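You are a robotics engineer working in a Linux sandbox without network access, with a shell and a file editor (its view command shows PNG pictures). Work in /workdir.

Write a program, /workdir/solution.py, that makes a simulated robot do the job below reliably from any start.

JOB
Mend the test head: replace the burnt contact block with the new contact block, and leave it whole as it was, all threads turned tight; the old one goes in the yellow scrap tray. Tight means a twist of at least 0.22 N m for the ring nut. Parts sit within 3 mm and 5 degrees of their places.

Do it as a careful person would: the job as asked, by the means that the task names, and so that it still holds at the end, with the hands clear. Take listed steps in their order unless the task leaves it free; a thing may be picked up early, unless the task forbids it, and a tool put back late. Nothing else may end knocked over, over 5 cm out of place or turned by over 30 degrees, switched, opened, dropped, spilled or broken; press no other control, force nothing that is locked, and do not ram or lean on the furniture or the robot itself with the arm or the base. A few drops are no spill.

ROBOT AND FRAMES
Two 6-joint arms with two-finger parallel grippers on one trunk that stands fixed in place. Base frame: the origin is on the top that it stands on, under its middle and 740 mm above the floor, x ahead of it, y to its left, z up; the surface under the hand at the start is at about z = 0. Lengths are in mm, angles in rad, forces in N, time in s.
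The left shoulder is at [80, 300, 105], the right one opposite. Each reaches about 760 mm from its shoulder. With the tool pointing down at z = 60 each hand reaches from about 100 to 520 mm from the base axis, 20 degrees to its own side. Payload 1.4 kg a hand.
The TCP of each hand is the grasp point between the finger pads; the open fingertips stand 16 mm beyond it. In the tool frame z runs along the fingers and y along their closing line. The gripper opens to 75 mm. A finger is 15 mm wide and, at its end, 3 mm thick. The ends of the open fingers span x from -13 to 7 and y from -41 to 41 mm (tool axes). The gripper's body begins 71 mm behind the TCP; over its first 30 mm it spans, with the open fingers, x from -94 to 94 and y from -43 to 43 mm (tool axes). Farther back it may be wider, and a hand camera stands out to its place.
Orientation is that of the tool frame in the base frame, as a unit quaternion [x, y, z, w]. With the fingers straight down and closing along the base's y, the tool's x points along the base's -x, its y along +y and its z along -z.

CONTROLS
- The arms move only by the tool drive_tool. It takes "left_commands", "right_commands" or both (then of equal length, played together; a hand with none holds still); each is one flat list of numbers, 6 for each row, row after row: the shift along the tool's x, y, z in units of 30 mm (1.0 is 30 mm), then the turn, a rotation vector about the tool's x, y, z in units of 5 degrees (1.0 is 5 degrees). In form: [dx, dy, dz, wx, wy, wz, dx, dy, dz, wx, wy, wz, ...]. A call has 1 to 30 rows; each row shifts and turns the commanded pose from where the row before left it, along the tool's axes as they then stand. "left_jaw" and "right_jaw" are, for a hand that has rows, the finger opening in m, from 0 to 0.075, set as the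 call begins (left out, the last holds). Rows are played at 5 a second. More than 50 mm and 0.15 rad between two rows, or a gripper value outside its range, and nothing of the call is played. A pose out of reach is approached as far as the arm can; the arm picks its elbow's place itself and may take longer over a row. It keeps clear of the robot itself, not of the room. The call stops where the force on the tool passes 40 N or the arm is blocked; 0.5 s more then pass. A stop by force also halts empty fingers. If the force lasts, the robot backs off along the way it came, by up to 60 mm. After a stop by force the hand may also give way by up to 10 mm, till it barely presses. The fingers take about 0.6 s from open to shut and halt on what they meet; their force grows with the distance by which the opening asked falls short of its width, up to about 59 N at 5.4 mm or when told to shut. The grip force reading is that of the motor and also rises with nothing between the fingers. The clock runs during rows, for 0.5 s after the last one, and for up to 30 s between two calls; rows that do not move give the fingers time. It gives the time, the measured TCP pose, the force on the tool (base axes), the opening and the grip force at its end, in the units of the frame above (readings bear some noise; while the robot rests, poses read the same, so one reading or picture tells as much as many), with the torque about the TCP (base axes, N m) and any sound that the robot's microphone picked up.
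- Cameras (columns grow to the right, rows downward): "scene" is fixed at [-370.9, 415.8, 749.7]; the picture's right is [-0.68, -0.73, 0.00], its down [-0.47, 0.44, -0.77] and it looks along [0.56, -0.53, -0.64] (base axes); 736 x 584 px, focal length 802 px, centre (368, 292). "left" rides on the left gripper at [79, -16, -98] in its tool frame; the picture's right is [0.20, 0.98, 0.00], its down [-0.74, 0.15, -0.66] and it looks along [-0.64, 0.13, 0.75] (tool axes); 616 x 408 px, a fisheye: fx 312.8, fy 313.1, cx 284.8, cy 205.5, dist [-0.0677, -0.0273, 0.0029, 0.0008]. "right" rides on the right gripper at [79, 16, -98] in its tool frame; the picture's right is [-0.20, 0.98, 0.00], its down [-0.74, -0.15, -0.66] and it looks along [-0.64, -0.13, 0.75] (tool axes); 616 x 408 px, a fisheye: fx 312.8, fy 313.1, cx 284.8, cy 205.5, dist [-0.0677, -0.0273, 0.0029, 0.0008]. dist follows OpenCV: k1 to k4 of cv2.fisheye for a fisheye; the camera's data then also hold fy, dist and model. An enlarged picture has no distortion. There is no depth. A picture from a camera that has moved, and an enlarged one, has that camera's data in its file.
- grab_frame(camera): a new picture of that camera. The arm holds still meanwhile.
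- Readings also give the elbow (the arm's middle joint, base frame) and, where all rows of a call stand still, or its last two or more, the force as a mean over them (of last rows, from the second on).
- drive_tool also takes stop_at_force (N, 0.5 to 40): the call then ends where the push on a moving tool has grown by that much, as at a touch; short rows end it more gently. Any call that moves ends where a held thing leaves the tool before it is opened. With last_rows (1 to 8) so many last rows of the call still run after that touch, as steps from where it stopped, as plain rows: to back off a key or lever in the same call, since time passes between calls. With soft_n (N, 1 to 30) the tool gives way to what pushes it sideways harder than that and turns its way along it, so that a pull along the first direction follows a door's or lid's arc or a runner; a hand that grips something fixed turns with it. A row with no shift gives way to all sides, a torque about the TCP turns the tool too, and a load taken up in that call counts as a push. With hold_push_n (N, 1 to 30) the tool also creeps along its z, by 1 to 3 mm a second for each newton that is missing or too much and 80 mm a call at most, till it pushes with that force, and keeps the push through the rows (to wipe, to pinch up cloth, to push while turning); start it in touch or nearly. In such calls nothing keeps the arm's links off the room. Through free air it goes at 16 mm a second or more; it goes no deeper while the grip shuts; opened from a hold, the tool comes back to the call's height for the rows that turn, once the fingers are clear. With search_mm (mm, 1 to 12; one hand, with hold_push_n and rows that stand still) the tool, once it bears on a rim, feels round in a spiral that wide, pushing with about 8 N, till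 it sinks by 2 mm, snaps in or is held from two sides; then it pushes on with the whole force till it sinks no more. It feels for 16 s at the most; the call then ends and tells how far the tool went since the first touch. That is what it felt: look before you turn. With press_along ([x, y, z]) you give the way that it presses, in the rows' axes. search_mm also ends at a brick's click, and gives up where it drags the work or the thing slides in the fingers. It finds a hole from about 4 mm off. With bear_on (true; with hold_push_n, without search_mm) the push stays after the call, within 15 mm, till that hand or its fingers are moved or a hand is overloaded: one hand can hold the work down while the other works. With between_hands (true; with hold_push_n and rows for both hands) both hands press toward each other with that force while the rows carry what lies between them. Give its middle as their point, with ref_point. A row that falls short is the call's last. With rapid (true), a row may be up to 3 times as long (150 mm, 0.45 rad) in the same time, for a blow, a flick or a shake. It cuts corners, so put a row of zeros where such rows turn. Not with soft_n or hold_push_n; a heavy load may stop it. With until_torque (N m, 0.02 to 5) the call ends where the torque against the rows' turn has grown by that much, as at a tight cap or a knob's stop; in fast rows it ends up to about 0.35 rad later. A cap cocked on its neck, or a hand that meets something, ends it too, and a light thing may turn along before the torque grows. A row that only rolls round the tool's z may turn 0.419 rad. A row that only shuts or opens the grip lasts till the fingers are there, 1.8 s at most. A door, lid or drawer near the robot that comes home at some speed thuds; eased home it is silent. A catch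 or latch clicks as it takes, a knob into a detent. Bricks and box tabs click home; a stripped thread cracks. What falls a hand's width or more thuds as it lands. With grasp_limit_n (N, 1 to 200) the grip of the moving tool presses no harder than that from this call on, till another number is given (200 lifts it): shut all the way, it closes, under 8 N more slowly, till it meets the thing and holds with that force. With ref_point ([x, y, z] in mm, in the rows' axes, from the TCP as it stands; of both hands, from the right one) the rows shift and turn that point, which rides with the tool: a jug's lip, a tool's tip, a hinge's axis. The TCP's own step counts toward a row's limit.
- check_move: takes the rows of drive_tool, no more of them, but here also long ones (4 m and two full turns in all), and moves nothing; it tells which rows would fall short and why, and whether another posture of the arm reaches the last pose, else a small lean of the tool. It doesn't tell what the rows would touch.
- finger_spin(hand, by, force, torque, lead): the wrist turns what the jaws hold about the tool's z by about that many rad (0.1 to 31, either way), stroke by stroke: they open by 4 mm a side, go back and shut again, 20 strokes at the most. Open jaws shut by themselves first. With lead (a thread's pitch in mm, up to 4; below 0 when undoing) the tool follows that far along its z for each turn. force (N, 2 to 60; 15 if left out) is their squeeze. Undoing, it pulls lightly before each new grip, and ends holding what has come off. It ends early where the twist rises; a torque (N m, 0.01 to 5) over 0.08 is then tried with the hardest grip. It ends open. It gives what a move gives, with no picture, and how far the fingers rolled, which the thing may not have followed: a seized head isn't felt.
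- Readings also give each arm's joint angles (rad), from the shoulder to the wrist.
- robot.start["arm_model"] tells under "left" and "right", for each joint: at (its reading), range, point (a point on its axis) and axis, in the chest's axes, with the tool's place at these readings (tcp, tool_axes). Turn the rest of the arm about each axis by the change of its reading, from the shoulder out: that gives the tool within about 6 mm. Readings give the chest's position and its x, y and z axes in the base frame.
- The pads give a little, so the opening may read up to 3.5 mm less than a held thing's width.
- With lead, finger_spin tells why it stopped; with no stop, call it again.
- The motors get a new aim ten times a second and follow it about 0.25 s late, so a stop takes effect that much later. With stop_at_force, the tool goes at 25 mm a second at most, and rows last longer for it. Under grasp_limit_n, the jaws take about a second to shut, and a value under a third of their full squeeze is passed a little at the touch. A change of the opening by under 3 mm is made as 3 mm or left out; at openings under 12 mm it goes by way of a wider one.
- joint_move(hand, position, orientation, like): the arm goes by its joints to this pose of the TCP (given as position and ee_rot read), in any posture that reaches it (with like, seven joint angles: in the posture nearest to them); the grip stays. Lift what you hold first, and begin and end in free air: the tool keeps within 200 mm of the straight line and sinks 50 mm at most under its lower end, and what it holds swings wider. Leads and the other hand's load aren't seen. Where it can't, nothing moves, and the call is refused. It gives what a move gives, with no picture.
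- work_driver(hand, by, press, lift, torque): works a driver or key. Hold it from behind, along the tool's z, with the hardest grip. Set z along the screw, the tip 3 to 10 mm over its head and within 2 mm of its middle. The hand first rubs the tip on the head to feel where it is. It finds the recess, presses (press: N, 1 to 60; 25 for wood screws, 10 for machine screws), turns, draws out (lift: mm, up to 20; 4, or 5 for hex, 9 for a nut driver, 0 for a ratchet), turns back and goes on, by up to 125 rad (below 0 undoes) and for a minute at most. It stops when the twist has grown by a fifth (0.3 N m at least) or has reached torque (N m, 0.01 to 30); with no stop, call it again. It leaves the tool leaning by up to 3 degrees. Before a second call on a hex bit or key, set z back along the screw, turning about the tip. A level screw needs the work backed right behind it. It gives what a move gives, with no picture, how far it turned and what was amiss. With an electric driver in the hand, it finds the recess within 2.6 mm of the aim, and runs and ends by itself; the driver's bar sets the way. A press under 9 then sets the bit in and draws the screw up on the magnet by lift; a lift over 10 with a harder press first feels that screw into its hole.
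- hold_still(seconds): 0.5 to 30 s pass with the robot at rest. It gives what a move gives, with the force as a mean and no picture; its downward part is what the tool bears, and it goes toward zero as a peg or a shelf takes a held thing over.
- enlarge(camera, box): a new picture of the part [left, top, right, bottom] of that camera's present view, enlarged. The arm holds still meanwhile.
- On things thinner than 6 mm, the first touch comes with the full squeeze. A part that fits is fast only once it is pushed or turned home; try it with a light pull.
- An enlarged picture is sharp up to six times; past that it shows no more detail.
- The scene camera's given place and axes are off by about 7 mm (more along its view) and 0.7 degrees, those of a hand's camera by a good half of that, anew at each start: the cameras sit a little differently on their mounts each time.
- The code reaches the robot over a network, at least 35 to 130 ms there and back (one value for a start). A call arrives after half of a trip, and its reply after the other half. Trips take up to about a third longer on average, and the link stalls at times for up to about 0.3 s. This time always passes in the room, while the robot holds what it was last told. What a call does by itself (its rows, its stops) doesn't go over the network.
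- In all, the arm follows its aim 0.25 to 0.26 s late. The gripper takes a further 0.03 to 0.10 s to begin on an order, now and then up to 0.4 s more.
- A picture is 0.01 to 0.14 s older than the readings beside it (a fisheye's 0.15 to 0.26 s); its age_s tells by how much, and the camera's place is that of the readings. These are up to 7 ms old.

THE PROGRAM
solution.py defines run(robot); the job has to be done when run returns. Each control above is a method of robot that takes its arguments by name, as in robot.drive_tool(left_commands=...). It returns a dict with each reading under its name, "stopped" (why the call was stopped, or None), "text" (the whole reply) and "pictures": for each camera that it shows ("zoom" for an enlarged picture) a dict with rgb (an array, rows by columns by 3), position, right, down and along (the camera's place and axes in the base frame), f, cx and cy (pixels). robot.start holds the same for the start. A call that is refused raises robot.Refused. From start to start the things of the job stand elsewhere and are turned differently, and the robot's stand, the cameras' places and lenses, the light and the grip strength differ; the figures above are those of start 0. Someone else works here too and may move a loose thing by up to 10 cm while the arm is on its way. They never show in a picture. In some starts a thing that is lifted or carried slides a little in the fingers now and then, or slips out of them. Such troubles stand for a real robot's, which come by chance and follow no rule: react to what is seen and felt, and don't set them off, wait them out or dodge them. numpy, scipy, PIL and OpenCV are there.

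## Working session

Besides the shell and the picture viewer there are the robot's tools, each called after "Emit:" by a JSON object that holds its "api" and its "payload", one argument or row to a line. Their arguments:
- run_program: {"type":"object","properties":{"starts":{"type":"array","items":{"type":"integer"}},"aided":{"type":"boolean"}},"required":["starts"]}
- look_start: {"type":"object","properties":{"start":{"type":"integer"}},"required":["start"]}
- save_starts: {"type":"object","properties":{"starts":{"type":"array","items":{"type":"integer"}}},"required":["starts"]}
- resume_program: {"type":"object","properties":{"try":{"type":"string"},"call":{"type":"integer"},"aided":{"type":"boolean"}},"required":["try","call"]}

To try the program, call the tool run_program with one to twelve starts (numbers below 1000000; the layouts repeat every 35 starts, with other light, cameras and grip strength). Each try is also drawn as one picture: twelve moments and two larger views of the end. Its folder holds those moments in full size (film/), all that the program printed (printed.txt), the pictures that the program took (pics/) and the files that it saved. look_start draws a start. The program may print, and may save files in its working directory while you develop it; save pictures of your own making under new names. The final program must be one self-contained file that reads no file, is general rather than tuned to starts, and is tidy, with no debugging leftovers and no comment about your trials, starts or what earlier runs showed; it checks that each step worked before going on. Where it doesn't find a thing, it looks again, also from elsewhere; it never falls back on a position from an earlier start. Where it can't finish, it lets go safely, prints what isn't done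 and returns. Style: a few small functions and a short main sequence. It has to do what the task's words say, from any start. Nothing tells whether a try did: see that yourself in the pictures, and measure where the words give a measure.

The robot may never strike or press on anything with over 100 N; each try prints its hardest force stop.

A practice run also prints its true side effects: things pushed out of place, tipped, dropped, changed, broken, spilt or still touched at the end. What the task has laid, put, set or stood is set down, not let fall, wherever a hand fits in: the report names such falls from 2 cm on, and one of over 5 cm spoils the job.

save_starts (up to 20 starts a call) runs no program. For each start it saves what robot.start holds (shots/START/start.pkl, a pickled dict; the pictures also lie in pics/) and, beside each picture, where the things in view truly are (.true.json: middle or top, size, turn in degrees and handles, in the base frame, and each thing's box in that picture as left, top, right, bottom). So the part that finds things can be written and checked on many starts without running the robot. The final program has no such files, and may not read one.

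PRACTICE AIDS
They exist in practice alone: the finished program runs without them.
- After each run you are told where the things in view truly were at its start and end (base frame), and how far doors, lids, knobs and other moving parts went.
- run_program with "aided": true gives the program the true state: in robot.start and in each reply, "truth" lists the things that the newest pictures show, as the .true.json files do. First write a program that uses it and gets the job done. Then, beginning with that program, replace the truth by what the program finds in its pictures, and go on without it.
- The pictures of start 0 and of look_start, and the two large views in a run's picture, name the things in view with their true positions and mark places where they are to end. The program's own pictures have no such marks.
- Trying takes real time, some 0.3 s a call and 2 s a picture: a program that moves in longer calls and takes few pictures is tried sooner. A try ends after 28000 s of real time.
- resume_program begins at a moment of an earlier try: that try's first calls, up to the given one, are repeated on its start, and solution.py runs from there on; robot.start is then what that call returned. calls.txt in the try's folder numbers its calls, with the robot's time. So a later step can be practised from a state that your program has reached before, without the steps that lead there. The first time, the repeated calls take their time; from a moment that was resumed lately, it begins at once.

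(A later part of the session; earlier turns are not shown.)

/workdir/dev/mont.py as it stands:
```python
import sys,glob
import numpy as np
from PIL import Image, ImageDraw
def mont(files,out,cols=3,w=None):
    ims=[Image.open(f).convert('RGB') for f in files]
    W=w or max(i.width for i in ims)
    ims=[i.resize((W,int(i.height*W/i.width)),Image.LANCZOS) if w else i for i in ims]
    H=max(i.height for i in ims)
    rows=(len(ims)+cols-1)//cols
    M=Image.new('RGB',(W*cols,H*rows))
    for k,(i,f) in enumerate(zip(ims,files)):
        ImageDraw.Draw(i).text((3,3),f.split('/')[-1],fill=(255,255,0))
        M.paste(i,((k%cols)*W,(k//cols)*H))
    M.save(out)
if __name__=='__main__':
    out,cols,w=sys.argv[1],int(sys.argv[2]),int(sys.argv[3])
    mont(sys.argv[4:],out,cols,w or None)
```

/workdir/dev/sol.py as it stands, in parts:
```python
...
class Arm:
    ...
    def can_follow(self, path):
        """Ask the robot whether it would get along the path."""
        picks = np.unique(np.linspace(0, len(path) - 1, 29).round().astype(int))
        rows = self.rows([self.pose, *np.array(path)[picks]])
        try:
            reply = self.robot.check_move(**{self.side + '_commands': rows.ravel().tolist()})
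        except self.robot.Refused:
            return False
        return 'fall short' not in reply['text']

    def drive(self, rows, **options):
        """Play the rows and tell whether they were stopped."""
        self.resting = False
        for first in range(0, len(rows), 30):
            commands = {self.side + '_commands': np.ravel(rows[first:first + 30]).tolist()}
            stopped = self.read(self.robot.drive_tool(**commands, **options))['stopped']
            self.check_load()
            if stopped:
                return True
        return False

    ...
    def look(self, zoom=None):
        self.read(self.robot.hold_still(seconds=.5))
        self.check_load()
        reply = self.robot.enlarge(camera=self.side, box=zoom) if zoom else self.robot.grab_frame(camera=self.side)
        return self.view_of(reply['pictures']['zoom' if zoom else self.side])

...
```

View /workdir/dev/m.png

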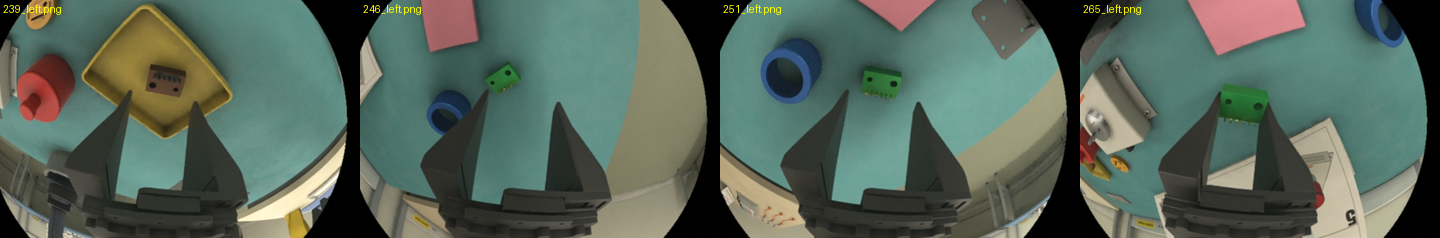

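Emit:
{"api": "run_program", "payload": {
  "starts": [155,156,157,158,159,160,161,162,163,164]
}}

```text
start 155: the program ran to its end; ended at 535 s after 392 calls; force stops 0; side effects: none; picture: runs/052_start155/film.png
truly, at the start (base frame, mm): new contact block middle [187.0, 228.0, 10.0], turned 65.0 degrees; dust hood middle [175.0, 100.0, 66.0], turned -90.0 degrees; yellow scrap tray top [147.0, -113.0, 4.0], turned -72.0 degrees; nest plate middle [455.0, -340.0, 9.0], turned -95.0 degrees; leaflet middle [485.0, 97.0, 133.0], turned -106.0 degrees; antistatic pad middle [155.0, 320.0, 4.0], turned -90.0 degrees; yellow scrap tray middle [147.0, -113.0, 11.0], turned -72.0 degrees
truly, at the end (base frame, mm): dust hood middle [174.0, 101.0, 66.0], turned -91.0 degrees; ring nut middle [175.0, 100.0, 53.0], turned 26.0 degrees; burnt contact block middle [147.0, -108.0, 14.0], turned 17.0 degrees; yellow scrap tray top [147.0, -113.0, 4.0], turned -72.0 degrees; antistatic pad middle [155.0, 320.0, 4.0], turned -90.0 degrees; nest plate middle [455.0, -340.0, 9.0], turned -95.0 degrees; yellow scrap tray middle [147.0, -113.0, 11.0], turned -72.0 degrees; leaflet middle [485.0, 97.0, 133.0], turned -106.0 degrees
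Trying again: the new contact block has left the fingers.
Trying again: the new contact block has left the fingers.
The test head is mended.

start 156: the program ran to its end; ended at 606 s after 445 calls; force stops 0; side effects: none; picture: runs/052_start156/film.png
truly, at the start (base frame, mm): new contact block middle [12.0, 100.0, 10.0], turned 53.0 degrees; dust hood middle [175.0, -100.0, 66.0], turned -90.0 degrees; yellow scrap tray top [256.0, -282.0, 4.0], turned -128.0 degrees; yellow scrap tray middle [256.0, -282.0, 11.0], turned -128.0 degrees; leaflet middle [455.0, -138.0, 133.0], turned -93.0 degrees; nest plate middle [455.0, -540.0, 9.0], turned -95.0 degrees; antistatic pad middle [155.0, 120.0, 4.0], turned -90.0 degrees
truly, at the end (base frame, mm): guide plate middle [175.0, -100.0, 62.0], turned -90.0 degrees; dust hood middle [174.0, -101.0, 66.0], turned -86.0 degrees; ring nut middle [175.0, -100.0, 53.0], turned -69.0 degrees; burnt contact block middle [255.0, -284.0, 14.0], turned -5.0 degrees; yellow scrap tray top [256.0, -282.0, 4.0], turned -128.0 degrees; yellow scrap tray middle [256.0, -282.0, 11.0], turned -128.0 degrees; nest plate middle [455.0, -540.0, 9.0], turned -95.0 degrees; leaflet middle [455.0, -138.0, 133.0], turned -93.0 degrees; antistatic pad middle [155.0, 120.0, 4.0], turned -90.0 degrees
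The test head is mended.

start 157: the program ran to its end; ended at 539 s after 379 calls; force stops 0; side effects: none; picture: runs/052_start157/film.png
truly, at the start (base frame, mm): new contact block middle [94.0, 123.0, 10.0], turned 101.0 degrees; dust hood middle [175.0, 0.0, 66.0], turned -90.0 degrees; yellow scrap tray top [260.0, -294.0, 4.0], turned -126.0 degrees; yellow scrap tray middle [260.0, -294.0, 11.0], turned -126.0 degrees; nest plate middle [455.0, -440.0, 9.0], turned -95.0 degrees; antistatic pad middle [155.0, 220.0, 4.0], turned -90.0 degrees; leaflet middle [418.0, 76.0, 133.0], turned -102.0 degrees
truly, at the end (base frame, mm): dust hood middle [176.0, 0.0, 66.0], turned -91.0 degrees; ring nut middle [175.0, 0.0, 53.0], turned 146.0 degrees; burnt contact block middle [258.0, -293.0, 14.0], turned 111.0 degrees; yellow scrap tray top [260.0, -294.0, 4.0], turned -126.0 degrees; yellow scrap tray middle [260.0, -294.0, 11.0], turned -126.0 degrees; nest plate middle [455.0, -440.0, 9.0], turned -95.0 degrees; antistatic pad middle [155.0, 220.0, 4.0], turned -90.0 degrees; leaflet middle [418.0, 76.0, 133.0], turned -102.0 degrees
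Trying again: the fingers did not close on the burnt contact block.
The test head is mended.

start 158: the program ran to its end; ended at 525 s after 373 calls; force stops 0; side effects: none; picture: runs/052_start158/film.png
truly, at the start (base frame, mm): new contact block middle [293.0, 277.0, 10.0], turned -3.0 degrees; dust hood middle [175.0, 100.0, 66.0], turned -90.0 degrees; yellow scrap tray top [142.0, -119.0, 4.0], turned -93.0 degrees; nest plate middle [455.0, -340.0, 9.0], turned -95.0 degrees; antistatic pad middle [155.0, 320.0, 4.0], turned -90.0 degrees; leaflet middle [490.0, -5.0, 133.0], turned -78.0 degrees; yellow scrap tray middle [142.0, -119.0, 11.0], turned -93.0 degrees
truly, at the end (base frame, mm): dust hood middle [175.0, 100.0, 66.0], turned -87.0 degrees; ring nut middle [175.0, 100.0, 53.0], turned 164.0 degrees; burnt contact block middle [141.0, -118.0, 14.0], turned 0.0 degrees; yellow scrap tray top [142.0, -119.0, 4.0], turned -93.0 degrees; antistatic pad middle [155.0, 320.0, 4.0], turned -90.0 degrees; nest plate middle [455.0, -340.0, 9.0], turned -95.0 degrees; yellow scrap tray middle [142.0, -119.0, 11.0], turned -93.0 degrees
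The test head is mended.

start 159: the program ran to its end; ended at 580 s after 403 calls; force stops 0; side effects: none; picture: runs/052_start159/film.png
truly, at the start (base frame, mm): new contact block middle [273.0, 301.0, 10.0], turned 125.0 degrees; dust hood middle [175.0, 100.0, 66.0], turned -90.0 degrees; yellow scrap tray top [221.0, -163.0, 4.0], turned -69.0 degrees; nest plate middle [455.0, -340.0, 9.0], turned -95.0 degrees; antistatic pad middle [155.0, 320.0, 4.0], turned -90.0 degrees; leaflet middle [462.0, 171.0, 133.0], turned -92.0 degrees; yellow scrap tray middle [221.0, -163.0, 11.0], turned -69.0 degrees
truly, at the end (base frame, mm): dust hood middle [174.0, 100.0, 66.0], turned -29.0 degrees; ring nut middle [175.0, 100.0, 53.0], turned 139.0 degrees; burnt contact block middle [220.0, -166.0, 14.0], turned -102.0 degrees; yellow scrap tray top [221.0, -163.0, 4.0], turned -69.0 degrees; antistatic pad middle [155.0, 320.0, 4.0], turned -90.0 degrees; nest plate middle [455.0, -340.0, 9.0], turned -95.0 degrees; yellow scrap tray middle [221.0, -163.0, 11.0], turned -69.0 degrees; leaflet middle [462.0, 171.0, 133.0], turned -92.0 degrees
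Trying again: the fingers did not close on the burnt contact block.
Trying again: the dust hood has left the fingers.
The test head is mended.

start 160: the program ran to its end; ended at 500 s after 350 calls; force stops 0; side effects: none; picture: runs/052_start160/film.png
truly, at the start (base frame, mm): new contact block middle [310.0, 76.0, 10.0], turned 0.0 degrees; dust hood middle [175.0, 100.0, 66.0], turned -90.0 degrees; yellow scrap tray top [154.0, -175.0, 4.0], turned -76.0 degrees; nest plate middle [455.0, -340.0, 9.0], turned -95.0 degrees; antistatic pad middle [155.0, 320.0, 4.0], turned -90.0 degrees; leaflet middle [484.0, 128.0, 133.0], turned -86.0 degrees; yellow scrap tray middle [154.0, -175.0, 11.0], turned -76.0 degrees
truly, at the end (base frame, mm): dust hood middle [176.0, 100.0, 66.0], turned -86.0 degrees; ring nut middle [175.0, 100.0, 53.0], turned -40.0 degrees; burnt contact block middle [155.0, -178.0, 14.0], turned 99.0 degrees; yellow scrap tray top [154.0, -175.0, 4.0], turned -76.0 degrees; antistatic pad middle [155.0, 320.0, 4.0], turned -90.0 degrees; nest plate middle [455.0, -340.0, 9.0], turned -95.0 degrees; yellow scrap tray middle [154.0, -175.0, 11.0], turned -76.0 degrees; leaflet middle [484.0, 128.0, 133.0], turned -86.0 degrees
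The test head is mended.

start 161: the program ran to its end; ended at 472 s after 337 calls; force stops 0; side effects: none; picture: runs/052_start161/film.png
truly, at the start (base frame, mm): new contact block middle [98.0, -59.0, 10.0], turned 179.0 degrees; dust hood middle [175.0, -200.0, 66.0], turned -90.0 degrees; yellow scrap tray top [147.0, -487.0, 4.0], turned -78.0 degrees; leaflet middle [466.0, -146.0, 133.0], turned -85.0 degrees; yellow scrap tray middle [147.0, -487.0, 11.0], turned -78.0 degrees; antistatic pad middle [155.0, 20.0, 4.0], turned -90.0 degrees; nest plate middle [455.0, -640.0, 9.0], turned -95.0 degrees
truly, at the end (base frame, mm): dust hood middle [175.0, -200.0, 66.0], turned -89.0 degrees; burnt contact block middle [146.0, -483.0, 14.0], turned 137.0 degrees; yellow scrap tray top [147.0, -487.0, 4.0], turned -78.0 degrees; yellow scrap tray middle [147.0, -487.0, 11.0], turned -78.0 degrees; nest plate middle [455.0, -640.0, 9.0], turned -95.0 degrees; leaflet middle [466.0, -146.0, 133.0], turned -85.0 degrees; antistatic pad middle [155.0, 20.0, 4.0], turned -90.0 degrees
The test head is mended.

start 162: the program ran to its end; ended at 642 s after 449 calls; force stops 0; side effects: none; picture: runs/052_start162/film.png
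truly, at the start (base frame, mm): new contact block middle [233.0, 141.0, 10.0], turned -15.0 degrees; dust hood middle [175.0, -100.0, 66.0], turned -90.0 degrees; yellow scrap tray top [238.0, -269.0, 4.0], turned -84.0 degrees; yellow scrap tray middle [238.0, -269.0, 11.0], turned -84.0 degrees; leaflet middle [444.0, -151.0, 133.0], turned -89.0 degrees; nest plate middle [455.0, -540.0, 9.0], turned -95.0 degrees; antistatic pad middle [155.0, 120.0, 4.0], turned -90.0 degrees
truly, at the end (base frame, mm): guide plate middle [175.0, -100.0, 62.0], turned -90.0 degrees; dust hood middle [174.0, -100.0, 66.0], turned -90.0 degrees; ring nut middle [175.0, -100.0, 53.0], turned -85.0 degrees; burnt contact block middle [236.0, -267.0, 14.0], turned -113.0 degrees; yellow scrap tray top [238.0, -269.0, 4.0], turned -84.0 degrees; yellow scrap tray middle [238.0, -269.0, 11.0], turned -84.0 degrees; nest plate middle [455.0, -540.0, 9.0], turned -95.0 degrees; leaflet middle [444.0, -151.0, 133.0], turned -89.0 degrees; antistatic pad middle [155.0, 120.0, 4.0], turned -90.0 degrees
The test head is mended.

start 163: the program ran to its end; ended at 477 s after 354 calls; force stops 0; side effects: none; picture: runs/052_start163/film.png
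truly, at the start (base frame, mm): new contact block middle [195.0, 350.0, 10.0], turned 39.0 degrees; dust hood middle [175.0, 200.0, 66.0], turned -90.0 degrees; yellow scrap tray top [159.0, 11.0, 4.0], turned -62.0 degrees; leaflet middle [403.0, 300.0, 133.0], turned -76.0 degrees; nest plate middle [455.0, -240.0, 9.0], turned -95.0 degrees; antistatic pad middle [155.0, 420.0, 4.0], turned -90.0 degrees; yellow scrap tray middle [159.0, 11.0, 11.0], turned -62.0 degrees
truly, at the end (base frame, mm): dust hood middle [175.0, 198.0, 66.0], turned -91.0 degrees; ring nut middle [175.0, 200.0, 53.0], turned 154.0 degrees; burnt contact block middle [157.0, 14.0, 14.0], turned -92.0 degrees; yellow scrap tray top [159.0, 11.0, 4.0], turned -62.0 degrees; antistatic pad middle [155.0, 420.0, 4.0], turned -90.0 degrees; leaflet middle [403.0, 300.0, 133.0], turned -76.0 degrees; nest plate middle [455.0, -240.0, 9.0], turned -95.0 degrees
The test head is mended.

start 164: the program ran to its end; ended at 531 s after 391 calls; force stops 0; side effects: none; picture: runs/052_start164/film.png
truly, at the start (base frame, mm): new contact block middle [34.0, -78.0, 10.0], turned -150.0 degrees; dust hood middle [175.0, -200.0, 66.0], turned -90.0 degrees; yellow scrap tray top [189.0, -502.0, 4.0], turned -71.0 degrees; leaflet middle [470.0, -276.0, 133.0], turned -72.0 degrees; yellow scrap tray middle [189.0, -502.0, 11.0], turned -71.0 degrees; antistatic pad middle [155.0, 20.0, 4.0], turned -90.0 degrees; nest plate middle [455.0, -640.0, 9.0], turned -95.0 degrees
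truly, at the end (base frame, mm): dust hood middle [174.0, -200.0, 66.0], turned -87.0 degrees; burnt contact block middle [189.0, -504.0, 14.0], turned -102.0 degrees; yellow scrap tray top [189.0, -502.0, 4.0], turned -71.0 degrees; yellow scrap tray middle [189.0, -502.0, 11.0], turned -71.0 degrees; leaflet middle [470.0, -276.0, 133.0], turned -72.0 degrees; nest plate middle [455.0, -640.0, 9.0], turned -95.0 degrees; antistatic pad middle [155.0, 20.0, 4.0], turned -90.0 degrees
Trying again: the new contact block has left the fingers.
The test head is mended.
```

```bash
cd /workdir/runs; for s in 050_start133 052_start157 052_start159; do ls $s/pics/*.png | xargs -n1 basename | sed 's/.png//' | sed -n '11,24p' | tr '\n' ' '; echo; done
```

```text
042_left 054_left 115_left 127_left 141_left 155_right 173_right 186_right 191_right 198_right 206_left 214_left 227_left 230_zoom 
044_left 056_left 118_left 129_left 142_left 157_right 174_right 190_right 194_right 202_right 209_left 217_left 229_left 237_left 
043_left 055_left 108_left 120_left 132_left 149_right 168_right 181_right 185_right 193_right 200_left 208_left 222_left 226_zoom 
```

View /workdir/runs/052_start159/film.png

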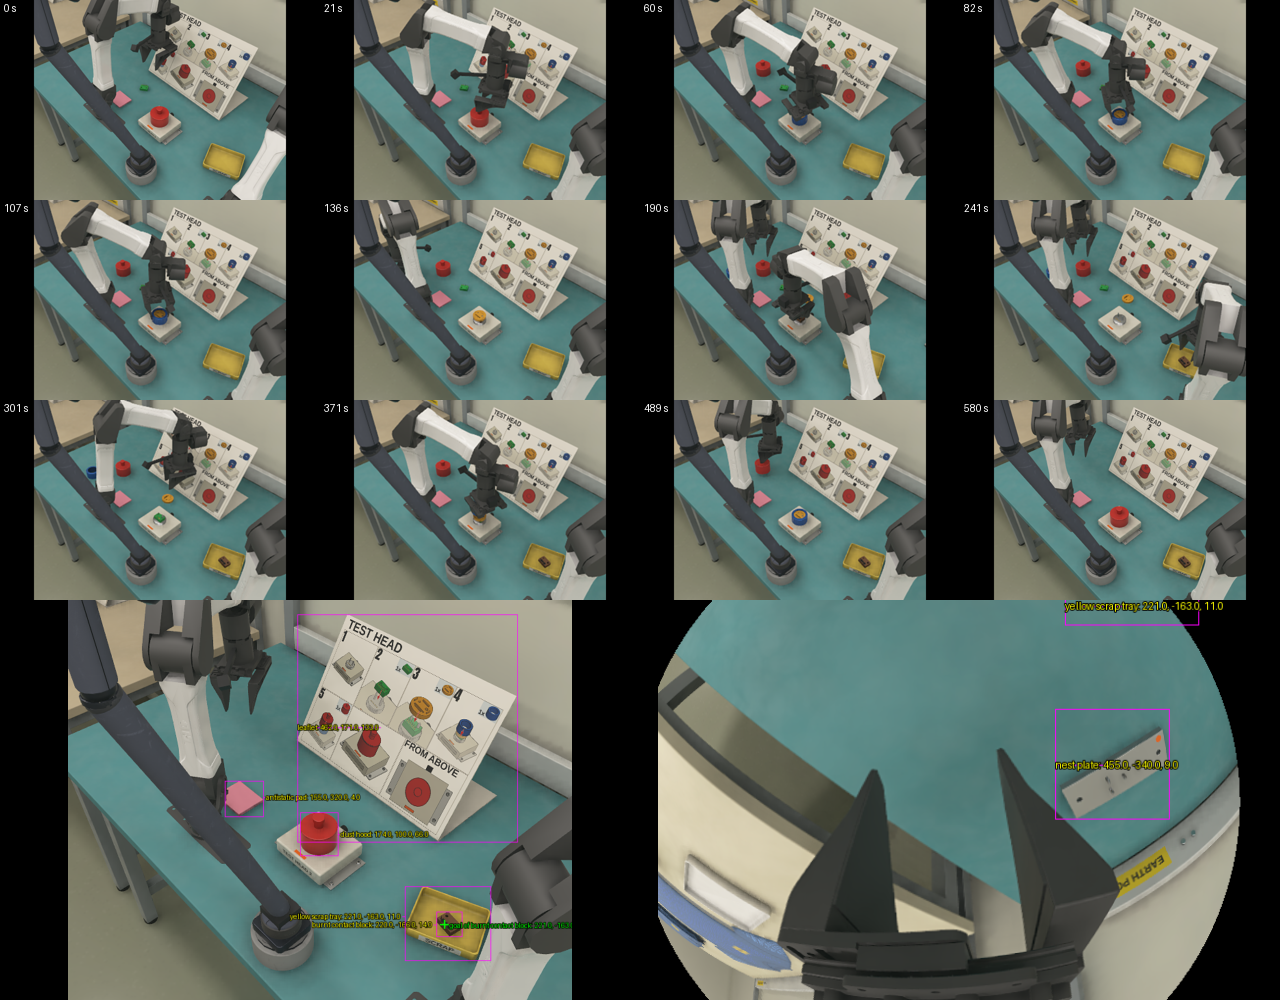

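```bash
cd /workdir/dev; python3 mont.py m.png 4 360 ../runs/052_start157/pics/{157_right,174_right}.png ../runs/052_start159/pics/{149_right,168_right}.png; sed -n '124,143p' ../runs/052_start159/calls.txt | tr '\n' ';' | sed 's/drive_tool/drv/g;s/check_move/chk/g;s/hold_still/hold/g'; echo; cd ../runs; grep -h -A7 "grasp burnt contact block right" 043_*/log.txt 049_*/log.txt | grep -E "closed|did not close" | cut -c1-110
```

```text
124 191.2 s grab_frame;125 192.0 s chk;126 193.0 s drv;127 193.9 s drv;128 195.3 s drv;129 196.2 s drv;130 197.0 s drv;131 198.4 s drv;132 199.6 s drv;133 200.8 s drv;134 203.1 s drv;135 203.6 s chk;136 204.0 s chk;137 204.5 s chk;138 211.1 s drv;139 212.7 s drv;140 213.8 s hold;141 213.9 s grab_frame;142 214.2 s chk;143 215.2 s drv;
[308 412]   closed 33.3 [ 0.1  0.4 20.1] y-0.0 t0.1
[333 444]   closed 33.3 [-0.1 -0.4 19.3] y-0.0 t7.7
[144 210]   closed 33.2 [-1.7 -0.  19.9] y0.2 t0.6
[138 185]   closed 23.4 [-1.1 -1.3 18.1] y89.5 t0.4
[163 217]   closed 33.0 [-0.6  0.5 18.4] y179.9 t7.5
[176 257]   closed 33.2 [ 0.7  0.9 19.1] y0.1 t0.2
[160 220]   closed 33.1 [-0.   0.5 18.7] y-179.9 t7.7
[138 189]   closed 33.2 [-0.4  0.1 20.2] y179.9 t0.3
[130 166]   closed 33.3 [-0.5  0.2 20.6] y-0.2 t0.3
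[140 188]   closed 23.2 [ 1.3 -1.  20.5] y89.9 t0.2
[143 201]   closed 33.2 [-0.3 -0.5 18.8] y-179.9 t0.1
[135 191]   closed 33.3 [-1.   1.  21.6] y-0.1 t0.2
[144 201]   closed 33.1 [-0.3  0.2 18.5] y-0.1 t0.5
```

View /workdir/dev/m.png

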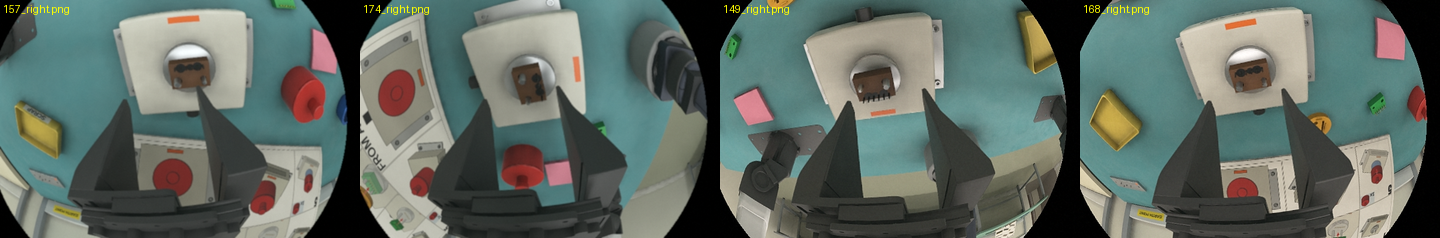

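```bash
cd /workdir; md5sum solution.py runs/050_start130/solution.py runs/051_start175/solution.py runs/052_start164/solution.py; grep -n -E "open\(|pickle|truth|/workdir|import " solution.py; grep -n "print(" solution.py; awk 'length>120' solution.py | wc -l; cat runs/05[012]_*/printed.txt | sort | uniq -c; grep -l "left the fingers" runs/05[012]_*/printed.txt | wc -l; grep -l "did not close" runs/05[012]_*/printed.txt | wc -l
```

```text
be8927b4ff5edd36681529d2c40b739b  solution.py
be8927b4ff5edd36681529d2c40b739b  runs/050_start130/solution.py
be8927b4ff5edd36681529d2c40b739b  runs/051_start175/solution.py
be8927b4ff5edd36681529d2c40b739b  runs/052_start164/solution.py
7:from contextlib import suppress
8:from dataclasses import dataclass
9:from functools import partial
10:from itertools import islice
12:import cv2
13:import numpy as np
14:from numpy.linalg import inv, norm
15:from scipy.spatial.transform import Rotation
1625:            print(f'Trying again: {trouble}.')
1644:        print('The test head is mended.')
1646:        print(f'Stopped: {reason}. Not done: {", ".join(name for name, _ in to_do)}.')
1654:            print(f'The hands are not clear yet: {reason}.')
0
     34 The test head is mended.
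      1 Trying again: the burnt contact block has left the fingers.
      4 Trying again: the dust hood has left the fingers.
      3 Trying again: the fingers did not close on the burnt contact block.
      1 Trying again: the fingers did not close on the ring nut.
      3 Trying again: the new contact block has left the fingers.
7
4
```

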